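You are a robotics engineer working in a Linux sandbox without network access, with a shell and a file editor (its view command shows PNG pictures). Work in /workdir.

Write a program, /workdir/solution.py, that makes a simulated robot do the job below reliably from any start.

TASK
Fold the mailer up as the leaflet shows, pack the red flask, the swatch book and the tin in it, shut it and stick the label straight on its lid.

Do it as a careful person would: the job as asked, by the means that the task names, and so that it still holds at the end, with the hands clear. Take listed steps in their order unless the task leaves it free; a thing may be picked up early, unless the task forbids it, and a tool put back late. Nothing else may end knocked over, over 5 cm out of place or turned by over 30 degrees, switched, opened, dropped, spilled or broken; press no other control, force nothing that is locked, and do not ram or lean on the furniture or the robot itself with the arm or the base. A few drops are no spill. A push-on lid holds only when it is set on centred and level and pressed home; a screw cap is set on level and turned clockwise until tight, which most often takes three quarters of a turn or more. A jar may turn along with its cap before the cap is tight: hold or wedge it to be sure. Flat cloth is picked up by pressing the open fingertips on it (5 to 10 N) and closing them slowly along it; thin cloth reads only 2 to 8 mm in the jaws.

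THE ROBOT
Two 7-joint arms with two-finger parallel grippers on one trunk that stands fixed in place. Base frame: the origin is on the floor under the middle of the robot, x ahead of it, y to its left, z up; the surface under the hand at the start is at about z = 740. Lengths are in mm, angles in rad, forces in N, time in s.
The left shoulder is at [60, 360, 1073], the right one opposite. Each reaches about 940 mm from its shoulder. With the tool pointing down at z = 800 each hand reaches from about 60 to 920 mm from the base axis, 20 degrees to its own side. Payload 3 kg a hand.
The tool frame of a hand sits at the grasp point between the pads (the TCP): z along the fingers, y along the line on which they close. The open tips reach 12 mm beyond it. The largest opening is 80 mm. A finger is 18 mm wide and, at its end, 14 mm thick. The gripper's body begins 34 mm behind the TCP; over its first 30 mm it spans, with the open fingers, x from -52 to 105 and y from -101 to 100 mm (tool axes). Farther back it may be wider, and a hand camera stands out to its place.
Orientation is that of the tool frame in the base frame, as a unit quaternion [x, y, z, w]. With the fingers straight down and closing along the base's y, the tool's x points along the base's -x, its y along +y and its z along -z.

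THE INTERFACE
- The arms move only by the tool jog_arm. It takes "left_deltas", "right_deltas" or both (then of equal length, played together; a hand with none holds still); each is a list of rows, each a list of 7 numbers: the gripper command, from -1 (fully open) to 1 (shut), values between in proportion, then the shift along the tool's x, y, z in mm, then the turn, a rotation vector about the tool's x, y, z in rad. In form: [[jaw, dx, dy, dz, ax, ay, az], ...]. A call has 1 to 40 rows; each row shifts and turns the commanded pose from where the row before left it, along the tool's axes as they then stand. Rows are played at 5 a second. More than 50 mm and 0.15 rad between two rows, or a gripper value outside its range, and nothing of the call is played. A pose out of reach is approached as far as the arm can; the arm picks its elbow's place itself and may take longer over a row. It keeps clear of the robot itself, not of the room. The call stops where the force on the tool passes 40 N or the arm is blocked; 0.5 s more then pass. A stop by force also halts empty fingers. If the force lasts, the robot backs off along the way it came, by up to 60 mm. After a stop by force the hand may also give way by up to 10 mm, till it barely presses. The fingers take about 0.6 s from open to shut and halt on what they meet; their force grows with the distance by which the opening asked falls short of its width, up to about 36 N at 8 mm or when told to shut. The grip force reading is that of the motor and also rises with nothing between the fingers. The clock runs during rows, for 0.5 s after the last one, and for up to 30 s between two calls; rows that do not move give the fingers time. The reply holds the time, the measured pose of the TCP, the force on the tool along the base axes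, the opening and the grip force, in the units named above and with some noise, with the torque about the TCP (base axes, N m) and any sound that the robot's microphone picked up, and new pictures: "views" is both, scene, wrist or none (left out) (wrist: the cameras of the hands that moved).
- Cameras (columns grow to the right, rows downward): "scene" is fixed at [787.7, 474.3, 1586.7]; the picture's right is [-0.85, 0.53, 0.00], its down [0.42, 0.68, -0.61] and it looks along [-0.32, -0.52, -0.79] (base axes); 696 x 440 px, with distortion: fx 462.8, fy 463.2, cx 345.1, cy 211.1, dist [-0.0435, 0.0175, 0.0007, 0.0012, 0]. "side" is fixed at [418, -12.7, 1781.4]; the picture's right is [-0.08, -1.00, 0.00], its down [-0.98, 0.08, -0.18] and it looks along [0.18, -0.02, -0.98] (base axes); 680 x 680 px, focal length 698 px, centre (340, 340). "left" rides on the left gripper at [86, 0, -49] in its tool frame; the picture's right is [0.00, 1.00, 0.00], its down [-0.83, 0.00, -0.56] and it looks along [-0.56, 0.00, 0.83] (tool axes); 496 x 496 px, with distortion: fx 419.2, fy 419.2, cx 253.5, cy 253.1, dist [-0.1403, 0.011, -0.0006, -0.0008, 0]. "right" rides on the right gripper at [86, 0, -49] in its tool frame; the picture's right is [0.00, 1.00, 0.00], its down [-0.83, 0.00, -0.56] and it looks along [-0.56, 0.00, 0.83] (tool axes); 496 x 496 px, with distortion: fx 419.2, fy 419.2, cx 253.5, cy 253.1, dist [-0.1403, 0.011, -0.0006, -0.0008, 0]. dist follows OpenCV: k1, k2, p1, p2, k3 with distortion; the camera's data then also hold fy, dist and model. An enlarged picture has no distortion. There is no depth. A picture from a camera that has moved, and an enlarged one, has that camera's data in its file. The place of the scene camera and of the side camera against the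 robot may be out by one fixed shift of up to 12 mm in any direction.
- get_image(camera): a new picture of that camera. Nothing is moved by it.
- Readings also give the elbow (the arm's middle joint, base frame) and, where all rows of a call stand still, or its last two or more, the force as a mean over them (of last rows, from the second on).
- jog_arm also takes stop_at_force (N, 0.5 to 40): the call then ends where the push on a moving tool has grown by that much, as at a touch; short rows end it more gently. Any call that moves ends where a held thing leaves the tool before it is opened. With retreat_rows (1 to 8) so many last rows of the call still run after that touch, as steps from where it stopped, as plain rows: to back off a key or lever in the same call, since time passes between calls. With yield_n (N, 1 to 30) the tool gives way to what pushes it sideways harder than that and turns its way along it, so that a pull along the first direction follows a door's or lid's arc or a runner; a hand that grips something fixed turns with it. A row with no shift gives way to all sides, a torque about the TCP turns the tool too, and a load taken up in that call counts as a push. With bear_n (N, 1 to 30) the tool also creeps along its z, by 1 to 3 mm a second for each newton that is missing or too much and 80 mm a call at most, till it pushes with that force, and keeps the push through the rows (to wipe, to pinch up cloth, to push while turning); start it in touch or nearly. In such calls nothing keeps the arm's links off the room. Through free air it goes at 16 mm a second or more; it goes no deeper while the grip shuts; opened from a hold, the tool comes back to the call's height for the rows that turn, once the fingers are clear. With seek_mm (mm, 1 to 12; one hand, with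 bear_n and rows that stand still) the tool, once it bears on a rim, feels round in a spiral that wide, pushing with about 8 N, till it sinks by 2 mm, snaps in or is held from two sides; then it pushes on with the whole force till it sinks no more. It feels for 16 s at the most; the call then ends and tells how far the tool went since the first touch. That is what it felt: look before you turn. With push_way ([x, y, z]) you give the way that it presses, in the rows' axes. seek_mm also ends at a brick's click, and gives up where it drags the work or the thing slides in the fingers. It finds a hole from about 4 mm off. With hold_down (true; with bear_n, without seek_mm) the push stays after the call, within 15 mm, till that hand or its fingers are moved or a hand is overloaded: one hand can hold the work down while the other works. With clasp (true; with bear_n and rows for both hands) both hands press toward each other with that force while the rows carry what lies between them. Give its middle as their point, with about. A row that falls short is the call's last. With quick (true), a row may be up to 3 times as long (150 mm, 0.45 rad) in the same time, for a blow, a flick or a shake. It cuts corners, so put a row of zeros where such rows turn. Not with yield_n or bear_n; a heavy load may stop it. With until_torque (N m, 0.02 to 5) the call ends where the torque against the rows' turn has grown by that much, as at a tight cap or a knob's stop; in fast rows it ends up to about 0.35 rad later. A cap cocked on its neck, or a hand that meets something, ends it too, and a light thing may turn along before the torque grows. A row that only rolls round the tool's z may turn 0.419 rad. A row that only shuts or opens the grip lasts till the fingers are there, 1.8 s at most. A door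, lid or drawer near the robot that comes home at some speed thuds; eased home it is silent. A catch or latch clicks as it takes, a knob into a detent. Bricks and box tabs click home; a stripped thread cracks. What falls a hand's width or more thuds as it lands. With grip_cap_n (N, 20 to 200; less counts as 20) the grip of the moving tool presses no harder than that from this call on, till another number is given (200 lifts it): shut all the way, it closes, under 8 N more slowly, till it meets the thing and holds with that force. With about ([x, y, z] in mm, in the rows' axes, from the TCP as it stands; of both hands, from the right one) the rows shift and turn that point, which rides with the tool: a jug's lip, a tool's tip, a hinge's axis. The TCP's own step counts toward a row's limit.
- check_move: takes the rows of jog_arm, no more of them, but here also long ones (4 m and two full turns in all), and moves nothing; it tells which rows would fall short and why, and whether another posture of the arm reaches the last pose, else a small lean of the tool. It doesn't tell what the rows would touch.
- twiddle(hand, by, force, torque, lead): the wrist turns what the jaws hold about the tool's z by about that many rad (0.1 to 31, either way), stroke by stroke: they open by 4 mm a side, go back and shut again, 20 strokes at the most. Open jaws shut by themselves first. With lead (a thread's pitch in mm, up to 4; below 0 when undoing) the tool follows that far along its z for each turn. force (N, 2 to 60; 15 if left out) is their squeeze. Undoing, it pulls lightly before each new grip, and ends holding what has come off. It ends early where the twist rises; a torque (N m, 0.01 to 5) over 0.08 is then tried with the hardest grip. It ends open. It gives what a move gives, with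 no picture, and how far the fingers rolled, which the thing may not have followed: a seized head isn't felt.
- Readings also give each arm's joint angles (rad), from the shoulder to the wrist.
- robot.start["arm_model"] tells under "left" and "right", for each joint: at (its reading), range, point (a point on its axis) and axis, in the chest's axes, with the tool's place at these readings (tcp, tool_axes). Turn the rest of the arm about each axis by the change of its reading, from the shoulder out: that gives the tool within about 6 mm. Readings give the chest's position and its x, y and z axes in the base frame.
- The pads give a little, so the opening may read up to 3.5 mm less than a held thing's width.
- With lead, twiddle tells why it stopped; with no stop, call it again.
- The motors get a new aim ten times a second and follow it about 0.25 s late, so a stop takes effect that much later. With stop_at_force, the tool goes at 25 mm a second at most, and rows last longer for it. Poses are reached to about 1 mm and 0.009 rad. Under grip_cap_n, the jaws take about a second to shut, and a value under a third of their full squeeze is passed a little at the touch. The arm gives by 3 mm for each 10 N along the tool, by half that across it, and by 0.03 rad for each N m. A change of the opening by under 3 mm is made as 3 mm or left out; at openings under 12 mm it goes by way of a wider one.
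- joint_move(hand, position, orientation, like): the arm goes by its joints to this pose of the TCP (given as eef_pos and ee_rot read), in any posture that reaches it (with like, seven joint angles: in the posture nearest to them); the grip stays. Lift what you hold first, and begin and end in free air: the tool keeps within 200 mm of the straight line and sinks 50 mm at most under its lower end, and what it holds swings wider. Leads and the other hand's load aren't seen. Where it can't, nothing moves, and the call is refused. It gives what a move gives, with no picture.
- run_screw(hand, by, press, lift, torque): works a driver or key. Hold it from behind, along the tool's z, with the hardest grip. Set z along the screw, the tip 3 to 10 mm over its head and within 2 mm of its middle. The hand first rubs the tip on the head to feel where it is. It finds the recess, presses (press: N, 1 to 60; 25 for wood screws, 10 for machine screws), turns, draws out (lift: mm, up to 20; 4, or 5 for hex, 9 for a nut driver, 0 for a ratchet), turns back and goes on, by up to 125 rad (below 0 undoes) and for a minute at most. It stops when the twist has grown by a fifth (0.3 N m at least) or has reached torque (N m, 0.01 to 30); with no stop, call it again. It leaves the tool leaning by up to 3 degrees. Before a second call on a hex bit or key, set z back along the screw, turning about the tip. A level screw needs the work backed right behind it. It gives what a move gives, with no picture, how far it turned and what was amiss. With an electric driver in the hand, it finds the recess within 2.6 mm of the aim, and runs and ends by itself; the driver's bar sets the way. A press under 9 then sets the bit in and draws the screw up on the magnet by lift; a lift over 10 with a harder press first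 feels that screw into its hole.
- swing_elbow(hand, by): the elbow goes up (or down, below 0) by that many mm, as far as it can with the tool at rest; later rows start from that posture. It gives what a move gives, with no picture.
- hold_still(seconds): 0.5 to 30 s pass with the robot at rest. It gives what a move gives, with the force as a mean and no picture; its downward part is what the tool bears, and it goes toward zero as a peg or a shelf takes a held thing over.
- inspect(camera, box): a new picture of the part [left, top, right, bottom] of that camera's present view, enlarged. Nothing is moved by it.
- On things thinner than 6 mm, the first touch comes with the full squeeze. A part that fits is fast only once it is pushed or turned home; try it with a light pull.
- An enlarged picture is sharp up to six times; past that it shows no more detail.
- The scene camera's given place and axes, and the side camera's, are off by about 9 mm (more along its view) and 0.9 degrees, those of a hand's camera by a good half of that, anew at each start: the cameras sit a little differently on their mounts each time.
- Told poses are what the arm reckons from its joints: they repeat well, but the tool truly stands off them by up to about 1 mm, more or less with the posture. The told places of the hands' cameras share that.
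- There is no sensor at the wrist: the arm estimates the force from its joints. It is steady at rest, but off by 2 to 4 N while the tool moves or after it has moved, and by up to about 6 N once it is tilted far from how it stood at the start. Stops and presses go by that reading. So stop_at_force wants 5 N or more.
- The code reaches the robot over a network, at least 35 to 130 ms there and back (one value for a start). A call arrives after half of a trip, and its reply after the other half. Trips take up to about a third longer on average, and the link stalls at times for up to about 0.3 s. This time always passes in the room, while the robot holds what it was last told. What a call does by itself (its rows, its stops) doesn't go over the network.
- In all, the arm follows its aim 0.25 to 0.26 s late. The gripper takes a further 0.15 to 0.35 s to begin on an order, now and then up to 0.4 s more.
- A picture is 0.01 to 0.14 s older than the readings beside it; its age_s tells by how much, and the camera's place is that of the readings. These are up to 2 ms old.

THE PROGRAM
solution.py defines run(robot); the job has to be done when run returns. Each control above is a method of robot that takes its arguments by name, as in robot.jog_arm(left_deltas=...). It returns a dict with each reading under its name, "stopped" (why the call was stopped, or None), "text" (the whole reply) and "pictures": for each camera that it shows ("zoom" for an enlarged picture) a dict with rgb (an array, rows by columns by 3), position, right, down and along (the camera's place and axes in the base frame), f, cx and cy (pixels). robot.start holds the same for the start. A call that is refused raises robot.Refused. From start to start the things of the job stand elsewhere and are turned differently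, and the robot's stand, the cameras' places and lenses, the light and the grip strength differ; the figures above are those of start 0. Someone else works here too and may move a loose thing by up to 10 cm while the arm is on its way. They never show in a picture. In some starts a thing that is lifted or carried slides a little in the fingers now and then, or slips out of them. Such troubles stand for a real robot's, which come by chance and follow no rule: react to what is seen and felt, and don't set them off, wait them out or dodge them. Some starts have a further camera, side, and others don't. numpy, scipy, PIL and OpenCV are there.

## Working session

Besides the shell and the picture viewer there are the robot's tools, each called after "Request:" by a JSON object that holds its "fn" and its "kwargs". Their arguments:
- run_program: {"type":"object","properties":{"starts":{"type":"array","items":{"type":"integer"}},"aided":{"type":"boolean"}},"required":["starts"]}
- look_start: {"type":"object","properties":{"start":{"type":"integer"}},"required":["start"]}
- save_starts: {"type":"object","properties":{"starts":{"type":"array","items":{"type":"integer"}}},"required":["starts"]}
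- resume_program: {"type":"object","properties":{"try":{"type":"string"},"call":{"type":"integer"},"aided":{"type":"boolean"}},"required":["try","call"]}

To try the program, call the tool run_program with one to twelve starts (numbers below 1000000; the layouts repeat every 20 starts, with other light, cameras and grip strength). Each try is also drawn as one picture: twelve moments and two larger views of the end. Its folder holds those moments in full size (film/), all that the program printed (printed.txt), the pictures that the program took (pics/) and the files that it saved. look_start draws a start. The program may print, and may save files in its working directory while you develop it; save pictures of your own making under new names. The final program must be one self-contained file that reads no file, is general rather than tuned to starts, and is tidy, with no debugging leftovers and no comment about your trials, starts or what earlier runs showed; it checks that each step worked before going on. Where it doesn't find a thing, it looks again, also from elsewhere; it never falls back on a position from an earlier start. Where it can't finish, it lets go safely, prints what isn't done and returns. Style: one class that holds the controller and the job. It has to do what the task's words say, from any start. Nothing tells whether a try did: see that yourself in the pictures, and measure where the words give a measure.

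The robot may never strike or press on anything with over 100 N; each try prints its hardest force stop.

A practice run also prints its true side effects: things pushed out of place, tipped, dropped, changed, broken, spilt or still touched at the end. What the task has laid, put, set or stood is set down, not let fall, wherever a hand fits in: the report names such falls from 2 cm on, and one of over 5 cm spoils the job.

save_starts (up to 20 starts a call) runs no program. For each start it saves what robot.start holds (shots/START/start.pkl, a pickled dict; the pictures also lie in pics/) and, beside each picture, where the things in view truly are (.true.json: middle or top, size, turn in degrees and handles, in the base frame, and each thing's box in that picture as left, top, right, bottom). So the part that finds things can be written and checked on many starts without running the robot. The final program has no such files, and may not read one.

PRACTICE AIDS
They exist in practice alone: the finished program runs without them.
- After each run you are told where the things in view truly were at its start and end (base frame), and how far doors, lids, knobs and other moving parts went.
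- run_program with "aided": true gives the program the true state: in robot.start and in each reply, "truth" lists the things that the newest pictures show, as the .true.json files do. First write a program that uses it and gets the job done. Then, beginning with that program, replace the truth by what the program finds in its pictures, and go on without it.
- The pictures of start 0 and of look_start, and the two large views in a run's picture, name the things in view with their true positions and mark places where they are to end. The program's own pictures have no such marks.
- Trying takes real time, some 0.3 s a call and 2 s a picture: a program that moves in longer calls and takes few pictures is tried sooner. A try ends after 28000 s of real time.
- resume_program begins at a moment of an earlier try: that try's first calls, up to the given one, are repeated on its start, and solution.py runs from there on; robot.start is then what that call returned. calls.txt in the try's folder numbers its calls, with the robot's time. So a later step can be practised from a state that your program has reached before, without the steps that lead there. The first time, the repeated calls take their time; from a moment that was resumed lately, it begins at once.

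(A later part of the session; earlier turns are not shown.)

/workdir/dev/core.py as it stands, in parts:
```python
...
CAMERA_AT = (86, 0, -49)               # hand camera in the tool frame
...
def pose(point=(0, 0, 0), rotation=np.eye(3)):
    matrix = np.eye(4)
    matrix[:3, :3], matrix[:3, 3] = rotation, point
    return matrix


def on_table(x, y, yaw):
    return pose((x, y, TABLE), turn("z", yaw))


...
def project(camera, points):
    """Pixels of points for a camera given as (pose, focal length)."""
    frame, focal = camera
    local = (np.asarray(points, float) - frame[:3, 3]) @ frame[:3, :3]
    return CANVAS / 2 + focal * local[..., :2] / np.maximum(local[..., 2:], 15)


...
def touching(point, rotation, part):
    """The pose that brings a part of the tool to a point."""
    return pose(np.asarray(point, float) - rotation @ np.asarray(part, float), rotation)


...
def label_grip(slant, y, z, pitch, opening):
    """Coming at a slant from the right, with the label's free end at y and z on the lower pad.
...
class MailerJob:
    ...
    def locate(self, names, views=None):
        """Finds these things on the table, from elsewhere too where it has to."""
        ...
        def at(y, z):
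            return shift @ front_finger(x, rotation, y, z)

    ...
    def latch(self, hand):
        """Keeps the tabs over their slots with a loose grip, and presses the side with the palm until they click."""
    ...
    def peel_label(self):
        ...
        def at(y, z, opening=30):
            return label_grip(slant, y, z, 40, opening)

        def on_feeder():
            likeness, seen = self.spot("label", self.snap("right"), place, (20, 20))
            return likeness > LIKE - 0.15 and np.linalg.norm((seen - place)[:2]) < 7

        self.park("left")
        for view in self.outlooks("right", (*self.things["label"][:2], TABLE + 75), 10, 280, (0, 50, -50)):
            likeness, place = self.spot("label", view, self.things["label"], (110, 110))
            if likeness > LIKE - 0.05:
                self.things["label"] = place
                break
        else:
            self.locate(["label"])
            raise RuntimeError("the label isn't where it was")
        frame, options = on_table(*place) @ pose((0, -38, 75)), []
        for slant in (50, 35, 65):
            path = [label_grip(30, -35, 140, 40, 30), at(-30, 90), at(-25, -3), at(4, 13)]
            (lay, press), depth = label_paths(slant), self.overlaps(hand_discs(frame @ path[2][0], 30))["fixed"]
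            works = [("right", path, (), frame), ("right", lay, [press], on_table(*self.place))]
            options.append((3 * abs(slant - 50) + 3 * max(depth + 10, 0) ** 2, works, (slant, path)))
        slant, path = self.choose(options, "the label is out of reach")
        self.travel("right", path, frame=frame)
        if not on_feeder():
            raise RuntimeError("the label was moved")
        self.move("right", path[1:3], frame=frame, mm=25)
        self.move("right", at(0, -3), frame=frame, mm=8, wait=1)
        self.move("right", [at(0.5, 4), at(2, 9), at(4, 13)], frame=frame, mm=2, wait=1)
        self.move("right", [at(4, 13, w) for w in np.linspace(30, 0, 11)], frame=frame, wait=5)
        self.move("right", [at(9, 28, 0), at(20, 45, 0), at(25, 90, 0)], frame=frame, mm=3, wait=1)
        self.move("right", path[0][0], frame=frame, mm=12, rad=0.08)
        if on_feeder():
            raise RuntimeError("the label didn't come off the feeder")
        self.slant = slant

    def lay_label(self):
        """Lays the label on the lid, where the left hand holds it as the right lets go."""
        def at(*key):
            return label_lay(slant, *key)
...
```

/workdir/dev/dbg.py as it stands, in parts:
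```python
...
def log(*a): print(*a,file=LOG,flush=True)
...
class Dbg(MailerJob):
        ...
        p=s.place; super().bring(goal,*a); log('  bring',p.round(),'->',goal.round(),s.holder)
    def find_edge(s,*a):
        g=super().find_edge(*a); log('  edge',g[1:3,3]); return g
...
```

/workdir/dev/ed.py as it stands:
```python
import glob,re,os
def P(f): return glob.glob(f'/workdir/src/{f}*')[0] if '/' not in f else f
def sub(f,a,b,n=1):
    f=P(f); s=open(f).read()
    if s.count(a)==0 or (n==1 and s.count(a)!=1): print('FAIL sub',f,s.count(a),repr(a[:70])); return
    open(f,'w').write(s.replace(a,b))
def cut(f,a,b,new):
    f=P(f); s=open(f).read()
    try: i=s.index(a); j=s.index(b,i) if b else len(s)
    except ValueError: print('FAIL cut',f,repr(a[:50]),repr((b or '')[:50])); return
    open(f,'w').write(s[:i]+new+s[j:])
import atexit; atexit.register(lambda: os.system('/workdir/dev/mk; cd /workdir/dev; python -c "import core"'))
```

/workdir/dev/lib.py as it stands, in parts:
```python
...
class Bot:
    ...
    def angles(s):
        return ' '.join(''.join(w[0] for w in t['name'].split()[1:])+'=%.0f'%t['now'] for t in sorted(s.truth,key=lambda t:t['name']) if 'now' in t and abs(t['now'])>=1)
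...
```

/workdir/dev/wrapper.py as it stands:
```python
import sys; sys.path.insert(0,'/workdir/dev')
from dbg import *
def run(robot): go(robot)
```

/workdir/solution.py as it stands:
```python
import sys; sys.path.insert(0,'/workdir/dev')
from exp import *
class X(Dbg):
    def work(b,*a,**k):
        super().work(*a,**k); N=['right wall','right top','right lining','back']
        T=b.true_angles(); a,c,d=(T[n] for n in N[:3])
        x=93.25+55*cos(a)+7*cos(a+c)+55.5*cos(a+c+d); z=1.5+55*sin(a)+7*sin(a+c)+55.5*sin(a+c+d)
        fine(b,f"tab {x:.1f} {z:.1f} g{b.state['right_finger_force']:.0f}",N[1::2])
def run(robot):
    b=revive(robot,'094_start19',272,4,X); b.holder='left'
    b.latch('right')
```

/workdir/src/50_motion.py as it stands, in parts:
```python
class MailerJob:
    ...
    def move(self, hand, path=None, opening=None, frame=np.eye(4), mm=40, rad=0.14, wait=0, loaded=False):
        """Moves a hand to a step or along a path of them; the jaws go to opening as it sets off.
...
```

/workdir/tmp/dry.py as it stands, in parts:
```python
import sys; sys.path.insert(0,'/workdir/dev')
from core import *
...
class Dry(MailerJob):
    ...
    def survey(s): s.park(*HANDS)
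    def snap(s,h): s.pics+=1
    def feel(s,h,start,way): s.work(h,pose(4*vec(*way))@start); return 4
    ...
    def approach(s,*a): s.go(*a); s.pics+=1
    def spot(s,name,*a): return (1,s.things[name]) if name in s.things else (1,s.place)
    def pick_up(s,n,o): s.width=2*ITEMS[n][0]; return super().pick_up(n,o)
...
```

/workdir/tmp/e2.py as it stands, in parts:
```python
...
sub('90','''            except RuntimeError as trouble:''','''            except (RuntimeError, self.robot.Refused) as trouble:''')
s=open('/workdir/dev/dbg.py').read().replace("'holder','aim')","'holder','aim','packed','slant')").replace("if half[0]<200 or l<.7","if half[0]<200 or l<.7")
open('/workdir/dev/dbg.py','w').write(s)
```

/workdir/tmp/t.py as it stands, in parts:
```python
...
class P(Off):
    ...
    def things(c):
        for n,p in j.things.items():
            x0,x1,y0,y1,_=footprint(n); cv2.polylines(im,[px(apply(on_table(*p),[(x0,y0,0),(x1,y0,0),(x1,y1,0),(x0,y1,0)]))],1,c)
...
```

```bash
cd /workdir; cat > tmp/e3.py <<'E'
import sys; sys.path.insert(0,'/workdir/dev')
from ed import *
sub('85','''        else:
            self.locate(["label"])
''','''        else:
            if self.slant is not None:
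                return
            self.locate(["label"])
''')
sub('85','''        self.move("right", path[0][0], frame=frame, mm=12, rad=0.08)
        if on_feeder():
            raise RuntimeError("the label didn't come off the feeder")
        self.slant = slant
''','''        self.slant = slant
        self.move("right", path[0][0], frame=frame, mm=12, rad=0.08)
        if on_feeder():
            raise RuntimeError("the label didn't come off the feeder")
''')
sub('85','''        frame, options = on_table(*place) @ pose((0, -38, 75)), []
''','''        frame, options, self.slant = on_table(*place) @ pose((0, -38, 75)), [], None
''')
s=open('/workdir/tmp/dry.py').read().replace("    def spot(s,name,*a): return (1,s.things[name]) if name in s.things else (1,s.place)","    def spot(s,name,v,around,half,lift=0): return (0 if s.slant and name=='label' else 1,s.things[name]) if name in s.things and not lift else (1,s.place)")
s=s.replace("def snap(s,h): s.pics+=1","def snap(s,h): s.pics+=1; return 1")
open('/workdir/tmp/dry.py','w').write(s)
E
python tmp/e3.py; for s in 0 2 7 10 12 13 16 19; do (python tmp/dry.py $s > tmp/dry$s.txt 2>&1 &) ; done; sleep 100; tail -n 8 tmp/dry{0,2,7,10,12,13,16,19}.txt | cut -c1-220
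```

```text
==> tmp/dry0.txt <==

==> tmp/dry2.txt <==

==> tmp/dry7.txt <==

==> tmp/dry10.txt <==

==> tmp/dry12.txt <==

==> tmp/dry13.txt <==

==> tmp/dry16.txt <==

==> tmp/dry19.txt <==
```

```bash
cd /workdir; nproc; uptime; sleep 60; tail -n 18 tmp/dry{0,7}.txt | cut -c1-200;  tail -qn 3 tmp/dry{2,10,12,13,16,19}.txt | cut -c1-200; pgrep -f dry.py | wc -l
```

```text
2
 22:54:54 up  8:56,  0 users,  load average: 6.79, 2.44, 0.88
==> tmp/dry0.txt <==
0 2:[560. -28. -48.] 3:[560. -28. -97.] 3{'outlooks REACH left': -99} 4:[512. -28. -97.] 4{'outlooks REACH right': -99} 5:[512. -28. -97.] 6:[524. -64. -83.] | T 1022 pics 70 calls 379 cpu 122

==> tmp/dry7.txt <==
    raise RuntimeError(failure)
RuntimeError: the label is out of reach
Traceback (most recent call last):
  File "/workdir/tmp/dry.py", line 65, in <module>
    t=time.time(); j=Dry(st); print(st,j.job(),'| T',round(j.t),'pics',j.pics,'calls',j.calls,'cpu',round(time.time()-t),flush=True)
                                       ~~~~~^^
  File "/workdir/tmp/dry.py", line 60, in job
    s.gaps={}; s.attempt(*f); bad={k:round(v) for k,v in s.gaps.items() if v<20}
               ~~~~~~~~~^^^^
  File "/workdir/dev/core.py", line 1835, in attempt
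    step(*arguments)
    ~~~~^^^^^^^^^^^^
  File "/workdir/dev/core.py", line 1771, in peel_label
    slant, path = self.choose(options, "the label is out of reach")
                  ~~~~~~~~~~~^^^^^^^^^^^^^^^^^^^^^^^^^^^^^^^^^^^^^^
  File "/workdir/dev/core.py", line 718, in choose
    raise RuntimeError(failure)
RuntimeError: the label is out of reach
2 aside red flask aside tin 2:[416. -52. -26.] 3:[500. -28. -83.] 4:[512.  -4. -83.] 5:[548. -52. -90.] 6:[464. -52. -90.]  14{'strain lay_label': -127} | T 1080 pics 72 calls 407 cpu 144
10 aside tin aside red flask aside swatch book 2:[ 572. -124.  -26.] 3:[560. -76. -83.] 4:[608.  68. -83.] 5:[584.  32. -83.] 6:[524. -76. -83.] | T 1110 pics 73 calls 421 cpu 144
  File "/workdir/dev/core.py", line 718, in choose
    raise RuntimeError(failure)
RuntimeError: the label is out of reach
13 aside red flask aside tin 2:[584.  32. -48.] 3:[584.  32. -83.] 3{'outlooks REACH left': -99} 4:[608.  80. -90.] 5:[572.  68. -90.] 6:[560.  20. -90.]  12{'outlooks': 15} | T 1080 pics 72 calls 408
  File "/workdir/dev/core.py", line 718, in choose
    raise RuntimeError(failure)
RuntimeError: the label is out of reach
19 2:[488. -40. -26.] 3:[512. -28. -83.] 4:[572.  92. -90.] 5:[572.  80. -90.] 6:[560.  32. -90.]  12{'outlooks': 13} | T 1034 pics 70 calls 382 cpu 111
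0
```

```bash
cd /workdir; cat > tmp/e3.py <<'E'
import sys; sys.path.insert(0,'/workdir/dev')
from ed import *
sub('85','''            path = [label_grip(30, -35, 140, 40, 30), at(-30, 90), at(-25, -3), at(4, 13)]
''','''            watching = touching((0, 38, 0), at(0, 0)[0][:3, :3], (-25, -105, 125))
            path = [(watching, 30), at(-30, 90), at(-25, -3), at(4, 13)]
''')
E
python tmp/e3.py; cat > tmp/v.py <<'E'
import sys; sys.path.insert(0,'/workdir/dev')
from core import *
np.set_printoptions(precision=0,suppress=True,linewidth=200)
cam=pose(CAMERA_AT,np.column_stack([(0,1,0),(-.83,0,-.56),(-.56,0,.83)]))
pts=[(-28,0,0),(28,0,0),(28,76,0),(-28,76,0)]
for slant in (35,50,65):
    T=touching((0, 38, 0), label_grip(slant,0,0,40,30)[0][:3, :3], (-25, -105, 125))
    print(slant,T[:3,3],project((T@cam,419),np.array(pts,float)).ravel())
E
python tmp/v.py; (python tmp/dry.py 7 > tmp/dry7.txt 2>&1 &); python tmp/dry.py 12 16 2>&1 | tail -n 4 | cut -c1-250; tail -n 2 tmp/dry7.txt | cut -c1-250
```

```text
35 [ 51.  16. 155.] [-25. 200. -26. 333. 136. 321. 137. 222.]
50 [ 80.  29. 144.] [-11. 189. -37. 313. 131. 335. 141. 238.]
65 [103.  48. 129.] [  3. 185. -44. 289. 125. 345. 143. 256.]
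12 2:[440.  56. -26.] 3:[512.  80. -90.] aside swatch book 4:[524. 140. -90.] 5:[524.  68. -90.] 6:[428. -64. -76.] aside tin  13{'strain peel_label': -84}  14{'strain lay_label': -142} | T 1086 pics 72 calls 407 cpu 31
16 aside red flask 2:[452.  20. -15.] 3:[524.  56. -90.] 4:[ 536.  164. -104.] 5:[500. 104. -97.] 6:[500. -52. -83.] | T 1062 pics 71 calls 394 cpu 20
7 aside red flask 2:[440. -16. -15.] 3:[536. -16. -90.] 3{'outlooks REACH left': -99} aside swatch book 4:[500. 104. -83.] 4{'outlooks REACH right': -99} 5:[536.  32. -90.] 6:[488. -76. -90.] | T 1090 pics 72 calls 409 cpu 30
```

```bash
cd /workdir; sed -i 's/(-25, -105, 125)/(-55, -65, 145)/' src/85_close.py tmp/v.py; dev/mk; python tmp/v.py; (python tmp/dry.py 7 > tmp/dry7.txt 2>&1 &); python tmp/dry.py 12 2>&1 | tail -n 4 | cut -c1-250; sleep 3; tail -n 2 tmp/dry7.txt | cut -c1-250; cp dev/wrapper.py solution.py; python - <<'E'
s=open('/workdir/dev/dbg.py').read()
s=s.replace("    def find_edge(s,*a):","""    def latch(s,hand):
        n=s.n; super().latch(hand); log('  latch calls',s.n-n,s.clicked)
    def snap(s,hand):
        v=super().snap(hand)
        if traceback.extract_stack()[-2].name in('on_feeder','press_label','lies_in_box') or s.angles['lid']>80 and s.n>400: cv2.imwrite(f'v{s.n:03d}_snap.jpg',np.clip(v['rgb']*170,0,255).astype('uint8')[::-1,::-1,::-1])
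        return v
    def find_edge(s,*a):""")
open('/workdir/dev/dbg.py','w').write(s)
E
```

```text
35 [ 38. -35. 146.] [103. 240. 102. 352. 217. 338. 217. 250.]
50 [ 76. -24. 137.] [109. 229.  97. 336. 215. 350. 218. 264.]
65 [108.  -5. 121.] [117. 224.  93. 316. 212. 359. 219. 279.]
12 2:[440.  56. -26.] 3:[512.  80. -90.] aside swatch book 4:[524. 140. -90.] 5:[524.  68. -90.] 6:[428. -64. -76.] aside tin  13{'strain peel_label': -84}  14{'strain lay_label': -142} | T 1085 pics 72 calls 407 cpu 31
7 aside red flask 2:[440. -16. -15.] 3:[536. -16. -90.] 3{'outlooks REACH left': -99} aside swatch book 4:[500. 104. -83.] 4{'outlooks REACH right': -99} 5:[536.  32. -90.] 6:[488. -76. -90.] | T 1090 pics 72 calls 409 cpu 31
```

Request:
{"fn": "run_program", "kwargs": {"starts": [3,4,6,8,9,11,12,13,15,16,17,18], "aided": true}}

```text
start 3: the program ran to its end; ended at 1119 s after 554 calls; force stops 2, the hardest at 42 N; side effects: none; picture: runs/101_start3/film.png
truly, at the start (base frame, mm): mailer middle [446.0, -42.0, 742.0], turned -106.0 degrees; red flask middle [393.0, 159.0, 749.0], turned 132.0 degrees; mailer inside top [450.0, -43.0, 743.0], turned -106.0 degrees; swatch book middle [437.0, 349.0, 748.0], turned 164.0 degrees; tin middle [550.0, 257.0, 749.0], turned -60.0 degrees; label middle [455.0, -382.0, 815.0], turned -53.0 degrees; mailer right lid wing middle [579.0, -186.0, 742.0], turned to 0.0 degrees (shut 90.0, open 0.0); mailer leaflet middle [829.0, -165.0, 873.0], turned -97.0 degrees; mailer tuck flap middle [682.0, -109.0, 741.0], turned to -0.0 degrees (shut 90.0, open 0.0); mailer lid middle [606.0, -87.0, 742.0], turned to 0.0 degrees (shut 90.0, open 0.0); mailer right back ear middle [494.0, -175.0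, 742.0], turned to -0.0 degrees (shut 90.0, open 0.0); label feeder middle [491.0, -355.0, 777.0], turned -53.0 degrees; mailer back wall middle [527.0, -65.0, 742.0], turned to -0.1 degrees (shut 90.0, open 0.0); mailer left inner wall middle [496.0, 133.0, 742.0], turned to 0.0 degrees (shut 90.0, open 0.0); mailer right outer wall middle [413.0, -158.0, 742.0], turned to 0.0 degrees (shut 90.0, open 0.0); mailer right wall top middle [404.0, -188.0, 742.0], turned to -0.0 degrees (shut 90.0, open 0.0)
truly, at the end (base frame, mm): mailer middle [535.0, -132.0, 741.0], turned -101.0 degrees; red flask middle [548.0, -84.0, 752.0], turned 70.0 degrees; mailer inside top [539.0, -133.0, 743.0], turned -101.0 degrees; swatch book middle [526.0, -183.0, 751.0], turned 80.0 degrees; tin middle [524.0, -134.0, 752.0], turned -41.0 degrees; label middle [455.0, -382.0, 815.0], turned -53.0 degrees; case cover middle [413.0, 650.0, 788.0], turned -90.0 degrees; label feeder middle [491.0, -355.0, 777.0], turned -53.0 degrees; short divider middle [540.0, 650.0, 768.0], turned -90.0 degrees; short divider middle [570.0, 650.0, 768.0], turned -90.0 degrees; short divider middle [600.0, 650.0, 768.0], turned -90.0 degrees; long divider middle [630.0, 650.0, 768.0], turned -90.0 degrees; long divider middle [660.0, 650.0, 768.0], turned -90.0 degrees; mailer right lid wing middle [525.0, -212.0, 828.0], turned to 96.4 degrees (shut 90.0, open 0.0); mailer right wall top middle [519.0, -221.0, 797.0], turned to 79.3 degrees (shut 90.0, open 0.0); white plug middle [564.0, -720.0, 747.0], turned -90.0 degrees
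truly, parts that move: mailer right lid wing turns from 90 (shut) to 0 (open) degrees: 0 at the start, 0 to 161.3 on the way, 96.4 at the end; mailer tuck flap turns from 90 (shut) to 0 (open) degrees: -0 at the start, -1.3 to 118.9 on the way, 70.3 at the end; mailer lid turns from 90 (shut) to 0 (open) degrees: 0 at the start, -31.1 to 65.1 on the way, 37.7 at the end; mailer right back ear turns from 90 (shut) to 0 (open) degrees: -0 at the start, -19.6 to 138.3 on the way, 89.5 at the end; mailer back wall turns from 90 (shut) to 0 (open) degrees: -0.1 at the start, -0.1 to 143.3 on the way, 91.1 at the end; mailer left inner wall turns from 90 (shut) to 0 (open) degrees: 0 at the start, 0 to 99.1 on the way, 96.7 at the end; mailer right outer wall turns from 90 (shut) to 0 (open) degrees: 0 at the start, 0 to 90.5 on the way, 89.6 at the end; mailer right wall top turns from 90 (shut) to 0 (open) degrees: -0 at the start, -0 to 81.6 on the way, 79.3 at the end
Not done: shutting the lid, taking the label, laying the label, pressing the label

start 4: the program ran to its end; ended at 366 s after 199 calls; force stops 0; side effects: none; picture: runs/101_start4/film.png
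truly, at the start (base frame, mm): mailer middle [432.0, -154.0, 742.0], turned -79.0 degrees; red flask middle [437.0, 214.0, 749.0], turned -77.0 degrees; mailer inside top [436.0, -153.0, 743.0], turned -79.0 degrees; swatch book middle [513.0, 75.0, 748.0], turned 156.0 degrees; tin middle [394.0, 128.0, 749.0], turned 77.0 degrees; label middle [509.0, -448.0, 815.0], turned -61.0 degrees; label feeder middle [548.0, -426.0, 777.0], turned -61.0 degrees; mailer right inner wall middle [467.0, -332.0, 742.0], turned to 0.0 degrees (shut 90.0, open 0.0); mailer right wall top middle [461.0, -303.0, 742.0], turned to -0.0 degrees (shut 90.0, open 0.0); mailer left lid wing middle [576.0, -21.0, 742.0], turned to 0.0 degrees (shut 90.0, open 0.0); mailer right outer wall middle [455.0, -272.0, 742.0], turned to 0.0 degrees (shut 90.0, open 0.0); mailer right back ear middle [535.0, -250.0, 742.0], turned to -0.0 degrees (shut 90.0, open 0.0); mailer leaflet middle [838.0, -93.0, 873.0], turned -91.0 degrees; mailer left back ear middle [491.0, -25.0, 742.0], turned to -0.0 degrees (shut 90.0, open 0.0); mailer right front ear middle [373.0, -282.0, 742.0], turned to -0.0 degrees (shut 90.0, open 0.0); mailer right lid wing middle [616.0, -221.0, 742.0], turned to 0.0 degrees (shut 90.0, open 0.0)
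truly, at the end (base frame, mm): mailer middle [390.0, -164.0, 795.0], turned -33.0 degrees; red flask middle [437.0, 214.0, 749.0], turned -77.0 degrees; mailer inside top [391.0, -162.0, 792.0], turned -33.0 degrees; swatch book middle [537.0, 270.0, 748.0], turned 90.0 degrees; tin middle [461.0, 55.0, 749.0], turned 79.0 degrees; label middle [509.0, -448.0, 815.0], turned -61.0 degrees; case cover middle [413.0, 600.0, 788.0], turned -90.0 degrees; label feeder middle [548.0, -426.0, 777.0], turned -61.0 degrees; short divider middle [540.0, 600.0, 768.0], turned -90.0 degrees; short divider middle [570.0, 600.0, 768.0], turned -90.0 degrees; short divider middle [600.0, 600.0, 768.0], turned -90.0 degrees; mailer right front ear middle [480.0, -236.0, 864.0], turned to -1.0 degrees (shut 90.0, open 0.0); long divider middle [630.0, 600.0, 768.0], turned -90.0 degrees; long divider middle [660.0, 600.0, 768.0], turned -90.0 degrees; mailer right inner wall middle [543.0, -263.0, 795.0], turned to -0.0 degrees (shut 90.0, open 0.0); mailer right wall top middle [517.0, -247.0, 795.0], turned to -0.0 degrees (shut 90.0, open 0.0)
truly, parts that move: mailer right inner wall turns from 90 (shut) to 0 (open) degrees: 0 at the start, 0 to 0 on the way, -0 at the end; mailer right wall top turns from 90 (shut) to 0 (open) degrees: -0 at the start, -0 to -0 on the way, -0 at the end; mailer left lid wing turns from 90 (shut) to 0 (open) degrees: 0 at the start, 0 to 0.2 on the way, 0.2 at the end; mailer right outer wall turns from 90 (shut) to 0 (open) degrees: 0 at the start, 0 to 1.1 on the way, 0 at the end; mailer right back ear turns from 90 (shut) to 0 (open) degrees: -0 at the start, -24.4 to 0.1 on the way, -7 at the end; mailer left back ear turns from 90 (shut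) to 0 (open) degrees: -0 at the start, -24.4 to 0.2 on the way, -7.3 at the end; mailer right front ear turns from 90 (shut) to 0 (open) degrees: -0 at the start, -4.1 to -0 on the way, -1 at the end; mailer right lid wing turns from 90 (shut) to 0 (open) degrees: 0 at the start, 0 to 0.1 on the way, 0.1 at the end
Not done: the left ears, the right side, the left side, placing the box, the right wing, the left wing and the tuck, packing the red flask, packing the swatch book, packing the tin, shutting the lid, taking the label, laying the label, pressing the label

start 6: the program ran to its end; ended at 980 s after 477 calls; force stops 0; side effects: none; picture: runs/101_start6/film.png
truly, at the start (base frame, mm): mailer middle [372.0, -3.0, 741.0], turned -82.0 degrees; red flask middle [372.0, 249.0, 749.0], turned 68.0 degrees; mailer inside top [376.0, -3.0, 743.0], turned -82.0 degrees; swatch book middle [538.0, 309.0, 748.0], turned 114.0 degrees; tin middle [430.0, 347.0, 749.0], turned 151.0 degrees; label middle [320.0, -363.0, 815.0], turned -101.0 degrees; mailer right back ear middle [469.0, -106.0, 741.0], turned to 0.0 degrees (shut 90.0, open 0.0); mailer right lid wing middle [552.0, -81.0, 741.0], turned to 0.0 degrees (shut 90.0, open 0.0); mailer back wall middle [455.0, 8.0, 741.0], turned to -0.0 degrees (shut 90.0, open 0.0); mailer right outer wall middle [388.0, -123.0, 741.0], turned to -0.0 degrees (shut 90.0, open 0.0); mailer lid middle [537.0, 20.0, 741.0], turned to -0.0 degrees (shut 90.0, open 0.0); mailer right wall top middle [393.0, -154.0, 741.0], turned to 0.0 degrees (shut 90.0, open 0.0); mailer right inner wall middle [397.0, -184.0, 741.0], turned to 0.0 degrees (shut 90.0, open 0.0); mailer tuck flap middle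 [615.0, 30.0, 741.0], turned to -0.0 degrees (shut 90.0, open 0.0); mailer right front ear middle [306.0, -128.0, 741.0], turned to -0.0 degrees (shut 90.0, open 0.0); mailer left lid wing middle [524.0, 121.0, 741.0], turned to 0.0 degrees (shut 90.0, open 0.0)
truly, at the end (base frame, mm): mailer middle [478.0, -56.0, 741.0], turned -93.0 degrees; red flask middle [486.0, -5.0, 752.0], turned 78.0 degrees; mailer inside top [482.0, -57.0, 743.0], turned -93.0 degrees; swatch book middle [477.0, -107.0, 751.0], turned 88.0 degrees; tin middle [433.0, 346.0, 749.0], turned 32.0 degrees; label middle [320.0, -363.0, 815.0], turned -101.0 degrees; label feeder middle [364.0, -372.0, 777.0], turned -101.0 degrees; white plug middle [514.0, -670.0, 747.0], turned -90.0 degrees; case cover middle [363.0, 700.0, 788.0], turned -90.0 degrees; white lead middle [385.0, -695.0, 743.0]; white plug middle [514.0, -720.0, 747.0], turned -90.0 degrees; mailer right lid wing middle [522.0, -139.0, 856.0], turned to 95.3 degrees (shut 90.0, open 0.0); mailer right wall top middle [474.0, -147.0, 797.0], turned to 78.9 degrees (shut 90.0, open 0.0); mailer right outer wall middle [474.0, -150.0, 769.0], turned to 89.6 degrees (shut 90.0, open 0.0); mailer right back ear middle [505.0, -148.0, 768.0], turned to 89.5 degrees (shut 90.0, open 0.0); mailer right inner wall middle [474.0, -143.0, 771.0], turned to 100.2 degrees (shut 90.0, open 0.0)
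truly, parts that move: mailer right back ear turns from 90 (shut) to 0 (open) degrees: 0 at the start, -25.2 to 138 on the way, 89.5 at the end; mailer right lid wing turns from 90 (shut) to 0 (open) degrees: 0 at the start, -0.2 to 159.2 on the way, 95.3 at the end; mailer back wall turns from 90 (shut) to 0 (open) degrees: -0 at the start, -0 to 145.3 on the way, 90.3 at the end; mailer right outer wall turns from 90 (shut) to 0 (open) degrees: -0 at the start, -0 to 90.5 on the way, 89.6 at the end; mailer lid turns from 90 (shut) to 0 (open) degrees: -0 at the start, -34.8 to 41.3 on the way, -12.2 at the end; mailer right wall top turns from 90 (shut) to 0 (open) degrees: 0 at the start, 0 to 80.8 on the way, 78.9 at the end; mailer right inner wall turns from 90 (shut) to 0 (open) degrees: 0 at the start, 0 to 120.9 on the way, 100.2 at the end; mailer tuck flap turns from 90 (shut) to 0 (open) degrees: -0 at the start, -1.2 to 120.3 on the way, 70.4 at the end
Not done: packing the tin, shutting the lid, taking the label, laying the label, pressing the label

start 8: the program ran to its end; ended at 357 s after 258 calls; force stops 0; side effects: none; picture: runs/101_start8/film.png
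truly, at the start (base frame, mm): mailer middle [395.0, -37.0, 742.0], turned -104.0 degrees; red flask middle [326.0, 192.0, 749.0], turned -82.0 degrees; mailer inside top [399.0, -38.0, 743.0], turned -104.0 degrees; swatch book middle [539.0, 206.0, 748.0], turned -167.0 degrees; tin middle [553.0, 74.0, 749.0], turned -110.0 degrees; label middle [421.0, -436.0, 815.0], turned -97.0 degrees; mailer right lid wing middle [533.0, -176.0, 742.0], turned to 0.0 degrees (shut 90.0, open 0.0); mailer right back ear middle [448.0, -168.0, 742.0], turned to -0.0 degrees (shut 90.0, open 0.0); mailer left inner wall middle [438.0, 140.0, 742.0], turned to 0.0 degrees (shut 90.0, open 0.0); mailer left wall top middle [431.0, 111.0, 742.0], turned to -0.0 degrees (shut 90.0, open 0.0); mailer lid middle [556.0, -76.0, 742.0], turned to 0.0 degrees (shut 90.0, open 0.0); mailer right wall top middle [358.0, -184.0, 742.0], turned to -0.0 degrees (shut 90.0, open 0.0); mailer tuck flap middle [633.0, -95.0, 741.0], turned to -0.0 degrees (shut 90.0, open 0.0); mailer right inner wall middle [351.0, -213.0, 742.0], turned to 0.0 degrees (shut 90.0, open 0.0); mailer right outer wall middle [366.0, -154.0, 742.0], turned to 0.0 degrees (shut 90.0, open 0.0); mailer left outer wall middle [424.0, 81.0, 742.0], turned to 0.0 degrees (shut 90.0, open 0.0)
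truly, at the end (base frame, mm): mailer middle [393.0, -100.0, 741.0], turned -15.0 degrees; red flask middle [326.0, 192.0, 749.0], turned -82.0 degrees; mailer inside top [394.0, -96.0, 743.0], turned -15.0 degrees; swatch book middle [539.0, 206.0, 748.0], turned -167.0 degrees; tin middle [585.0, 120.0, 749.0], turned -110.0 degrees; label middle [421.0, -436.0, 815.0], turned -97.0 degrees; mailer front wall middle [376.0, -163.0, 767.0], turned to 71.4 degrees (shut 90.0, open 0.0); mailer lid middle [415.0, -19.0, 847.0], turned to -15.1 degrees (shut 90.0, open 0.0); mailer left front ear middle [265.0, -133.0, 766.0], turned to -0.9 degrees (shut 90.0, open 0.0); mailer back wall middle [409.0, -42.0, 769.0], turned to 83.0 degrees (shut 90.0, open 0.0); mailer right front ear middle [486.0, -193.0, 766.0], turned to -0.9 degrees (shut 90.0, open 0.0); mailer tuck flap middle [423.0, 10.0, 920.0], turned to -1.2 degrees (shut 90.0, open 0.0); mailer left lid wing middle [317.0, 8.0, 848.0], turned to 0.2 degrees (shut 90.0, open 0.0); mailer right lid wing middle [514.0, -46.0, 848.0], turned to 0.1 degrees (shut 90.0, open 0.0); mailer left outer wall middle [276.0, -68.0, 742.0], turned to 0.0 degrees (shut 90.0, open 0.0); mailer right outer wall middle [510.0, -132.0, 742.0], turned to 0.0 degrees (shut 90.0, open 0.0)
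truly, parts that move: mailer right lid wing turns from 90 (shut) to 0 (open) degrees: 0 at the start, 0 to 0.1 on the way, 0.1 at the end; mailer right back ear turns from 90 (shut) to 0 (open) degrees: -0 at the start, -23.6 to 0.1 on the way, -10.3 at the end; mailer left inner wall turns from 90 (shut) to 0 (open) degrees: 0 at the start, 0 to 0 on the way, -0 at the end; mailer left wall top turns from 90 (shut) to 0 (open) degrees: -0 at the start, -0 to -0 on the way, -0 at the end; mailer lid turns from 90 (shut) to 0 (open) degrees: 0 at the start, -36.2 to 35.9 on the way, -15.1 at the end; mailer right wall top turns from 90 (shut) to 0 (open) degrees: -0 at the start, -0 to -0 on the way, -0 at the end; mailer tuck flap turns from 90 (shut) to 0 (open) degrees: -0 at the start, -1.2 to 5.5 on the way, -1.2 at the end; mailer right inner wall turns from 90 (shut) to 0 (open) degrees: 0 at the start, 0 to 0 on the way, -0 at the end
Not done: the back wall, the left ears, the right side, the left side, placing the box, the right wing, the left wing and the tuck, packing the red flask, packing the swatch book, packing the tin, shutting the lid, taking the label, laying the label, pressing the label

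start 9: the program ran to its end; ended at 818 s after 399 calls; force stops 2, the hardest at 40 N; side effects: none; picture: runs/101_start9/film.png
truly, at the start (base frame, mm): mailer middle [481.0, 54.0, 741.0], turned -94.0 degrees; red flask middle [348.0, 179.0, 749.0], turned 140.0 degrees; mailer inside top [485.0, 53.0, 743.0], turned -94.0 degrees; swatch book middle [406.0, 342.0, 748.0], turned 98.0 degrees; tin middle [611.0, 352.0, 749.0], turned -1.0 degrees; label middle [544.0, -384.0, 815.0], turned -53.0 degrees; mailer left inner wall middle [494.0, 235.0, 741.0], turned to 0.0 degrees (shut 90.0, open 0.0); mailer left wall top middle [492.0, 205.0, 741.0], turned to 0.0 degrees (shut 90.0, open 0.0); mailer left front ear middle [407.0, 174.0, 741.0], turned to -0.0 degrees (shut 90.0, open 0.0); mailer right front ear middle [390.0, -54.0, 741.0], turned to -0.0 degrees (shut 90.0, open 0.0); mailer right outer wall middle [472.0, -67.0, 741.0], turned to -0.0 degrees (shut 90.0, open 0.0); mailer left outer wall middle [490.0, 174.0, 741.0], turned to -0.0 degrees (shut 90.0, open 0.0); mailer right wall top middle [469.0, -98.0, 741.0], turned to 0.0 degrees (shut 90.0, open 0.0); mailer right inner wall middle [467.0, -128.0, 741.0], turned to 0.0 degrees (shut 90.0, open 0.0); mailer front wall middle [397.0, 60.0, 741.0], turned to 0.0 degrees (shut 90.0, open 0.0); mailer right back ear middle [555.0, -67.0, 741.0], turned to 0.0 degrees (shut 90.0, open 0.0)
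truly, at the end (base frame, mm): mailer middle [493.0, -51.0, 741.0], turned -89.0 degrees; red flask middle [523.0, 361.0, 749.0], turned 90.0 degrees; mailer inside top [497.0, -51.0, 743.0], turned -89.0 degrees; swatch book middle [406.0, 342.0, 748.0], turned 98.0 degrees; tin middle [611.0, 352.0, 749.0], turned -1.0 degrees; label middle [544.0, -384.0, 815.0], turned -53.0 degrees; case cover middle [413.0, 650.0, 788.0], turned -90.0 degrees; short divider middle [540.0, 650.0, 768.0], turned -90.0 degrees; label feeder middle [580.0, -357.0, 777.0], turned -53.0 degrees; short divider middle [570.0, 650.0, 768.0], turned -90.0 degrees; short divider middle [600.0, 650.0, 768.0], turned -90.0 degrees; long divider middle [630.0, 650.0, 768.0], turned -90.0 degrees; long divider middle [660.0, 650.0, 768.0], turned -90.0 degrees; white plug middle [564.0, -720.0, 747.0], turned -90.0 degrees; white lead middle [435.0, -745.0, 743.0]; white plug middle [564.0, -770.0, 747.0], turned -90.0 degrees
truly, parts that move: mailer left inner wall turns from 90 (shut) to 0 (open) degrees: 0 at the start, 0 to 109.6 on the way, 97.2 at the end; mailer left wall top turns from 90 (shut) to 0 (open) degrees: 0 at the start, 0 to 99.2 on the way, 81.9 at the end; mailer left front ear turns from 90 (shut) to 0 (open) degrees: -0 at the start, -2.8 to 137.5 on the way, 89.5 at the end; mailer right front ear turns from 90 (shut) to 0 (open) degrees: -0 at the start, -2.8 to 137.3 on the way, 89.5 at the end; mailer right outer wall turns from 90 (shut) to 0 (open) degrees: -0 at the start, -0 to 90.5 on the way, 89.6 at the end; mailer left outer wall turns from 90 (shut) to 0 (open) degrees: -0 at the start, -0 to 90.5 on the way, 89.5 at the end; mailer right wall top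 turns from 90 (shut) to 0 (open) degrees: 0 at the start, 0 to 80.4 on the way, 78.5 at the end; mailer right inner wall turns from 90 (shut) to 0 (open) degrees: 0 at the start, 0 to 120.4 on the way, 100.6 at the end
Not done: the right wing, the left wing and the tuck, packing the red flask, packing the swatch book, packing the tin, shutting the lid, taking the label, laying the label, pressing the label

start 11: the program ran to its end; ended at 144 s after 91 calls; force stops 0; side effects: none; picture: runs/101_start11/film.png
truly, at the start (base frame, mm): mailer middle [490.0, -27.0, 741.0], turned -103.0 degrees; red flask middle [548.0, 296.0, 749.0], turned 57.0 degrees; mailer inside top [494.0, -28.0, 743.0], turned -103.0 degrees; swatch book middle [666.0, 191.0, 748.0], turned -134.0 degrees; tin middle [761.0, 270.0, 749.0], turned 21.0 degrees; label middle [506.0, -383.0, 815.0], turned -75.0 degrees; mailer right lid wing middle [630.0, -165.0, 741.0], turned to 0.0 degrees (shut 90.0, open 0.0); mailer right back ear middle [544.0, -158.0, 741.0], turned to 0.0 degrees (shut 90.0, open 0.0); mailer lid middle [652.0, -65.0, 741.0], turned to -0.0 degrees (shut 90.0, open 0.0); mailer tuck flap middle [728.0, -83.0, 741.0], turned to -0.0 degrees (shut 90.0, open 0.0); label feeder middle [550.0, -371.0, 777.0], turned -75.0 degrees; mailer left inner wall middle [531.0, 150.0, 741.0], turned to 0.0 degrees (shut 90.0, open 0.0); mailer back wall middle [572.0, -46.0, 741.0], turned to -0.0 degrees (shut 90.0, open 0.0); mailer left wall top middle [524.0, 121.0, 741.0], turned to 0.0 degrees (shut 90.0, open 0.0); mailer right outer wall middle [462.0, -145.0, 741.0], turned to -0.0 degrees (shut 90.0, open 0.0); mailer right wall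 top middle [455.0, -175.0, 741.0], turned to 0.0 degrees (shut 90.0, open 0.0)
truly, at the end (base frame, mm): mailer middle [494.0, -26.0, 742.0], turned -103.0 degrees; red flask middle [548.0, 296.0, 749.0], turned 57.0 degrees; mailer inside top [498.0, -27.0, 743.0], turned -103.0 degrees; swatch book middle [666.0, 191.0, 748.0], turned -134.0 degrees; tin middle [761.0, 270.0, 749.0], turned 21.0 degrees; label middle [506.0, -383.0, 815.0], turned -75.0 degrees; case cover middle [513.0, 650.0, 788.0], turned -90.0 degrees; label feeder middle [550.0, -371.0, 777.0], turned -75.0 degrees; short divider middle [640.0, 650.0, 768.0], turned -90.0 degrees; short divider middle [670.0, 650.0, 768.0], turned -90.0 degrees; short divider middle [700.0, 650.0, 768.0], turned -90.0 degrees; white lead middle [535.0, -745.0, 743.0]; long divider middle [730.0, 650.0, 768.0], turned -90.0 degrees; white plug middle [664.0, -720.0, 747.0], turned -90.0 degrees; long divider middle [760.0, 650.0, 768.0], turned -90.0 degrees; mailer right inner wall middle [452.0, -204.0, 742.0], turned to -0.0 degrees (shut 90.0, open 0.0)
truly, parts that move: mailer right lid wing turns from 90 (shut) to 0 (open) degrees: 0 at the start, 0 to 0 on the way, 0 at the end; mailer right back ear turns from 90 (shut) to 0 (open) degrees: 0 at the start, 0 to 0 on the way, 0 at the end; mailer lid turns from 90 (shut) to 0 (open) degrees: -0 at the start, -0 to -0 on the way, -0 at the end; mailer tuck flap turns from 90 (shut) to 0 (open) degrees: -0 at the start, -0 to -0 on the way, -0 at the end; mailer left inner wall turns from 90 (shut) to 0 (open) degrees: 0 at the start, 0 to 0 on the way, -0 at the end; mailer back wall turns from 90 (shut) to 0 (open) degrees: -0 at the start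, -0 to -0 on the way, 0 at the end; mailer left wall top turns from 90 (shut) to 0 (open) degrees: 0 at the start, 0 to 0 on the way, -0 at the end; mailer right outer wall turns from 90 (shut) to 0 (open) degrees: -0 at the start, -0 to -0 on the way, 0 at the end
Not done: the front wall, the back wall, the left ears, the right side, the left side, placing the box, the right wing, the left wing and the tuck, packing the red flask, packing the swatch book, packing the tin, shutting the lid, taking the label, laying the label, pressing the label

start 12: the program ran to its end; ended at 1311 s after 637 calls; force stops 2, the hardest at 40 N; side effects: proof label is still touched; tin was let fall 2 cm into its place; picture: runs/101_start12/film.png
truly, at the start (base frame, mm): mailer middle [435.0, 68.0, 742.0], turned 55.0 degrees; red flask middle [389.0, 490.0, 749.0], turned -97.0 degrees; mailer inside top [432.0, 71.0, 743.0], turned 55.0 degrees; swatch book middle [501.0, 354.0, 748.0], turned -103.0 degrees; tin middle [329.0, 327.0, 749.0], turned -108.0 degrees; label middle [301.0, -288.0, 815.0], turned -55.0 degrees; mailer right lid wing middle [357.0, 249.0, 742.0], turned to 0.0 degrees (shut 90.0, open 0.0); mailer right back ear middle [434.0, 210.0, 742.0], turned to -0.0 degrees (shut 90.0, open 0.0); mailer front wall middle [503.0, 20.0, 742.0], turned to -0.0 degrees (shut 90.0, open 0.0); mailer tuck flap middle [235.0, 210.0, 741.0], turned to -0.0 degrees (shut 90.0, open 0.0); mailer right inner wall middle [540.0, 217.0, 742.0], turned to 0.0 degrees (shut 90.0, open 0.0); mailer left front ear middle [436.0, -73.0, 742.0], turned to -0.0 degrees (shut 90.0, open 0.0); mailer lid middle [299.0, 165.0, 742.0], turned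 to 0.0 degrees (shut 90.0, open 0.0); mailer right wall top middle [523.0, 192.0, 742.0], turned to -0.0 degrees (shut 90.0, open 0.0); mailer right front ear middle [569.0, 114.0, 742.0], turned to -0.0 degrees (shut 90.0, open 0.0); mailer left outer wall middle [365.0, -30.0, 742.0], turned to 0.0 degrees (shut 90.0, open 0.0)
truly, at the end (base frame, mm): mailer middle [446.0, -66.0, 741.0], turned -82.0 degrees; mailer inside top [450.0, -65.0, 743.0], turned -82.0 degrees; label middle [514.0, -500.0, 1018.0], turned 1.0 degrees; white plug middle [464.0, -620.0, 747.0], turned -90.0 degrees; white plug middle [464.0, -670.0, 747.0], turned -90.0 degrees; white lead middle [335.0, -645.0, 743.0]; short divider middle [470.0, 750.0, 768.0], turned -90.0 degrees; short divider middle [500.0, 750.0, 768.0], turned -90.0 degrees; short divider middle [440.0, 750.0, 768.0], turned -90.0 degrees; long divider middle [530.0, 750.0, 768.0], turned -90.0 degrees; long divider middle [560.0, 750.0, 768.0], turned -90.0 degrees; label feeder middle [333.0, -271.0, 777.0], turned -55.0 degrees; case cover middle [313.0, 750.0, 788.0], turned -90.0 degrees; mailer right wall top middle [458.0, -155.0, 797.0], turned to 79.5 degrees (shut 90.0, open 0.0); mailer right outer wall middle [459.0, -158.0, 769.0], turned to 89.6 degrees (shut 90.0, open 0.0); mailer right front ear middle [427.0, -159.0, 768.0], turned to 89.5 degrees (shut 90.0, open 0.0)
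truly, parts that move: mailer right lid wing turns from 90 (shut) to 0 (open) degrees: 0 at the start, 0 to 160.7 on the way, 95.8 at the end; mailer right back ear turns from 90 (shut) to 0 (open) degrees: -0 at the start, -24.4 to 139.2 on the way, 89.5 at the end; mailer front wall turns from 90 (shut) to 0 (open) degrees: -0 at the start, -0 to 137.5 on the way, 89.1 at the end; mailer tuck flap turns from 90 (shut) to 0 (open) degrees: -0 at the start, -1.4 to 117.9 on the way, 91 at the end; mailer right inner wall turns from 90 (shut) to 0 (open) degrees: 0 at the start, 0 to 120.8 on the way, 99.7 at the end; mailer left front ear turns from 90 (shut) to 0 (open) degrees: -0 at the start, -5.7 to 132.6 on the way, 89.5 at the end; mailer lid turns from 90 (shut) to 0 (open) degrees: 0 at the start, -37.2 to 88.6 on the way, 88.6 at the end; mailer right wall top turns from 90 (shut) to 0 (open) degrees: -0 at the start, -0 to 81.6 on the way, 79.5 at the end
Not done: laying the label, pressing the label

start 13: the program ran to its end; ended at 182 s after 104 calls; force stops 0; side effects: none; picture: runs/101_start13/film.png
truly, at the start (base frame, mm): mailer middle [552.0, 94.0, 742.0], turned -100.0 degrees; red flask middle [508.0, 267.0, 752.0], turned 2.0 degrees; mailer inside top [556.0, 94.0, 743.0], turned -100.0 degrees; swatch book middle [584.0, 389.0, 748.0], turned 172.0 degrees; tin middle [742.0, 284.0, 749.0], turned 12.0 degrees; label middle [555.0, -352.0, 815.0], turned -113.0 degrees; mailer right inner wall middle [522.0, -85.0, 741.0], turned to 0.0 degrees (shut 90.0, open 0.0); mailer right wall top middle [527.0, -55.0, 741.0], turned to 0.0 degrees (shut 90.0, open 0.0); mailer right outer wall middle [532.0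, -25.0, 741.0], turned to 0.0 degrees (shut 90.0, open 0.0); mailer right front ear middle [452.0, -5.0, 742.0], turned to -0.0 degrees (shut 90.0, open 0.0); mailer right back ear middle [615.0, -33.0, 741.0], turned to 0.0 degrees (shut 90.0, open 0.0); mailer front wall middle [470.0, 108.0, 742.0], turned to 0.0 degrees (shut 90.0, open 0.0); mailer left front ear middle [490.0, 221.0, 741.0], turned to -0.0 degrees (shut 90.0, open 0.0); mailer back wall middle [635.0, 80.0, 742.0], turned to -0.0 degrees (shut 90.0, open 0.0); mailer right lid wing middle [701.0, -34.0, 741.0], turned to 0.0 degrees (shut 90.0, open 0.0); mailer left inner wall middle [582.0, 274.0, 741.0], turned to 0.0 degrees (shut 90.0, open 0.0)
truly, at the end (base frame, mm): mailer middle [556.0, 95.0, 742.0], turned -99.0 degrees; red flask middle [500.0, 359.0, 749.0], turned 90.0 degrees; mailer inside top [560.0, 94.0, 743.0], turned -99.0 degrees; swatch book middle [584.0, 389.0, 748.0], turned 172.0 degrees; tin middle [742.0, 284.0, 749.0], turned 12.0 degrees; label middle [555.0, -352.0, 815.0], turned -113.0 degrees; label feeder middle [596.0, -369.0, 777.0], turned -113.0 degrees; case cover middle [563.0, 700.0, 788.0], turned -90.0 degrees; white lead middle [585.0, -695.0, 743.0]; mailer left inner wall middle [586.0, 275.0, 742.0], turned to 0.0 degrees (shut 90.0, open 0.0); short divider middle [690.0, 700.0, 768.0], turned -90.0 degrees; mailer left wall top middle [581.0, 245.0, 742.0], turned to -0.0 degrees (shut 90.0, open 0.0); mailer left front ear middle [494.0, 221.0, 742.0], turned to 0.0 degrees (shut 90.0, open 0.0); white plug middle [714.0, -670.0, 747.0], turned -90.0 degrees; short divider middle [720.0, 700.0, 768.0], turned -90.0 degrees; mailer left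 outer wall middle [576.0, 214.0, 742.0], turned to 0.0 degrees (shut 90.0, open 0.0)
truly, parts that move: mailer right inner wall turns from 90 (shut) to 0 (open) degrees: 0 at the start, 0 to 0 on the way, -0 at the end; mailer right wall top turns from 90 (shut) to 0 (open) degrees: 0 at the start, 0 to 0 on the way, -0 at the end; mailer right outer wall turns from 90 (shut) to 0 (open) degrees: 0 at the start, 0 to 0 on the way, 0 at the end; mailer right front ear turns from 90 (shut) to 0 (open) degrees: -0 at the start, -0 to -0 on the way, -0 at the end; mailer right back ear turns from 90 (shut) to 0 (open) degrees: 0 at the start, 0 to 0 on the way, 0 at the end; mailer front wall turns from 90 (shut) to 0 (open) degrees: 0 at the start, 0 to 0 on the way, 0 at the end; mailer left front ear turns from 90 (shut) to 0 (open) degrees: -0 at the start, -0 to -0 on the way, 0 at the end; mailer back wall turns from 90 (shut) to 0 (open) degrees: -0 at the start, -0 to -0 on the way, 0 at the end
Not done: the front wall, the back wall, the left ears, the right side, the left side, placing the box, the right wing, the left wing and the tuck, packing the red flask, packing the swatch book, packing the tin, shutting the lid, taking the label, laying the label, pressing the label

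start 15: the program ran to its end; ended at 182 s after 103 calls; force stops 0; side effects: none; picture: runs/101_start15/film.png
truly, at the start (base frame, mm): mailer middle [340.0, -38.0, 741.0], turned -90.0 degrees; red flask middle [578.0, 169.0, 749.0], turned -79.0 degrees; mailer inside top [344.0, -38.0, 743.0], turned -90.0 degrees; swatch book middle [379.0, 303.0, 748.0], turned 18.0 degrees; tin middle [633.0, 291.0, 749.0], turned 9.0 degrees; label middle [498.0, -296.0, 815.0], turned -93.0 degrees; mailer leaflet middle [800.0, -96.0, 873.0], turned -91.0 degrees; label feeder middle [543.0, -298.0, 777.0], turned -93.0 degrees; mailer tuck flap middle [586.0, -39.0, 741.0], turned to -0.0 degrees (shut 90.0, open 0.0); mailer right lid wing middle [507.0, -141.0, 741.0], turned to 0.0 degrees (shut 90.0, open 0.0); mailer lid middle [507.0, -39.0, 741.0], turned to -0.0 degrees (shut 90.0, open 0.0); mailer right back ear middle [422.0, -153.0, 741.0], turned to 0.0 degrees (shut 90.0, open 0.0); mailer left inner wall middle [342.0, 145.0, 741.0], turned to 0.0 degrees (shut 90.0, open 0.0); mailer left lid wing middle [509.0, 63.0, 741.0], turned to 0.0 degrees (shut 90.0, open 0.0); mailer back wall middle [425.0, -38.0, 741.0], turned to -0.0 degrees (shut 90.0, open 0.0); mailer left back ear middle [424.0, 77.0, 741.0], turned to 0.0 degrees (shut 90.0, open 0.0)
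truly, at the end (base frame, mm): mailer middle [344.0, -37.0, 742.0], turned -90.0 degrees; red flask middle [578.0, 169.0, 749.0], turned -79.0 degrees; mailer inside top [348.0, -37.0, 743.0], turned -90.0 degrees; swatch book middle [379.0, 303.0, 748.0], turned 18.0 degrees; tin middle [633.0, 291.0, 749.0], turned 9.0 degrees; label middle [498.0, -296.0, 815.0], turned -93.0 degrees; short divider middle [490.0, 700.0, 768.0], turned -90.0 degrees; label feeder middle [543.0, -298.0, 777.0], turned -93.0 degrees; short divider middle [520.0, 700.0, 768.0], turned -90.0 degrees; white plug middle [514.0, -670.0, 747.0], turned -90.0 degrees; case cover middle [363.0, 700.0, 788.0], turned -90.0 degrees; short divider middle [550.0, 700.0, 768.0], turned -90.0 degrees; long divider middle [580.0, 700.0, 768.0], turned -90.0 degrees; long divider middle [610.0, 700.0, 768.0], turned -90.0 degrees; white lead middle [385.0, -695.0, 743.0]; white plug middle [514.0, -720.0, 747.0], turned -90.0 degrees
truly, parts that move: mailer tuck flap turns from 90 (shut) to 0 (open) degrees: -0 at the start, -0 to -0 on the way, -0 at the end; mailer right lid wing turns from 90 (shut) to 0 (open) degrees: 0 at the start, 0 to 0 on the way, 0 at the end; mailer lid turns from 90 (shut) to 0 (open) degrees: -0 at the start, -0 to -0 on the way, -0 at the end; mailer right back ear turns from 90 (shut) to 0 (open) degrees: 0 at the start, 0 to 0 on the way, 0 at the end; mailer left inner wall turns from 90 (shut) to 0 (open) degrees: 0 at the start, 0 to 0 on the way, -0 at the end; mailer left lid wing turns from 90 (shut) to 0 (open) degrees: 0 at the start, 0 to 0 on the way, -0 at the end; mailer back wall turns from 90 (shut) to 0 (open) degrees: -0 at the start, -0 to -0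 on the way, 0 at the end; mailer left back ear turns from 90 (shut) to 0 (open) degrees: 0 at the start, 0 to 0 on the way, 0 at the end
Not done: the front wall, the back wall, the left ears, the right side, the left side, placing the box, the right wing, the left wing and the tuck, packing the red flask, packing the swatch book, packing the tin, shutting the lid, taking the label, laying the label, pressing the label

start 16: the program ran to its end; ended at 815 s after 401 calls; force stops 2, the hardest at 40 N; side effects: none; picture: runs/101_start16/film.png
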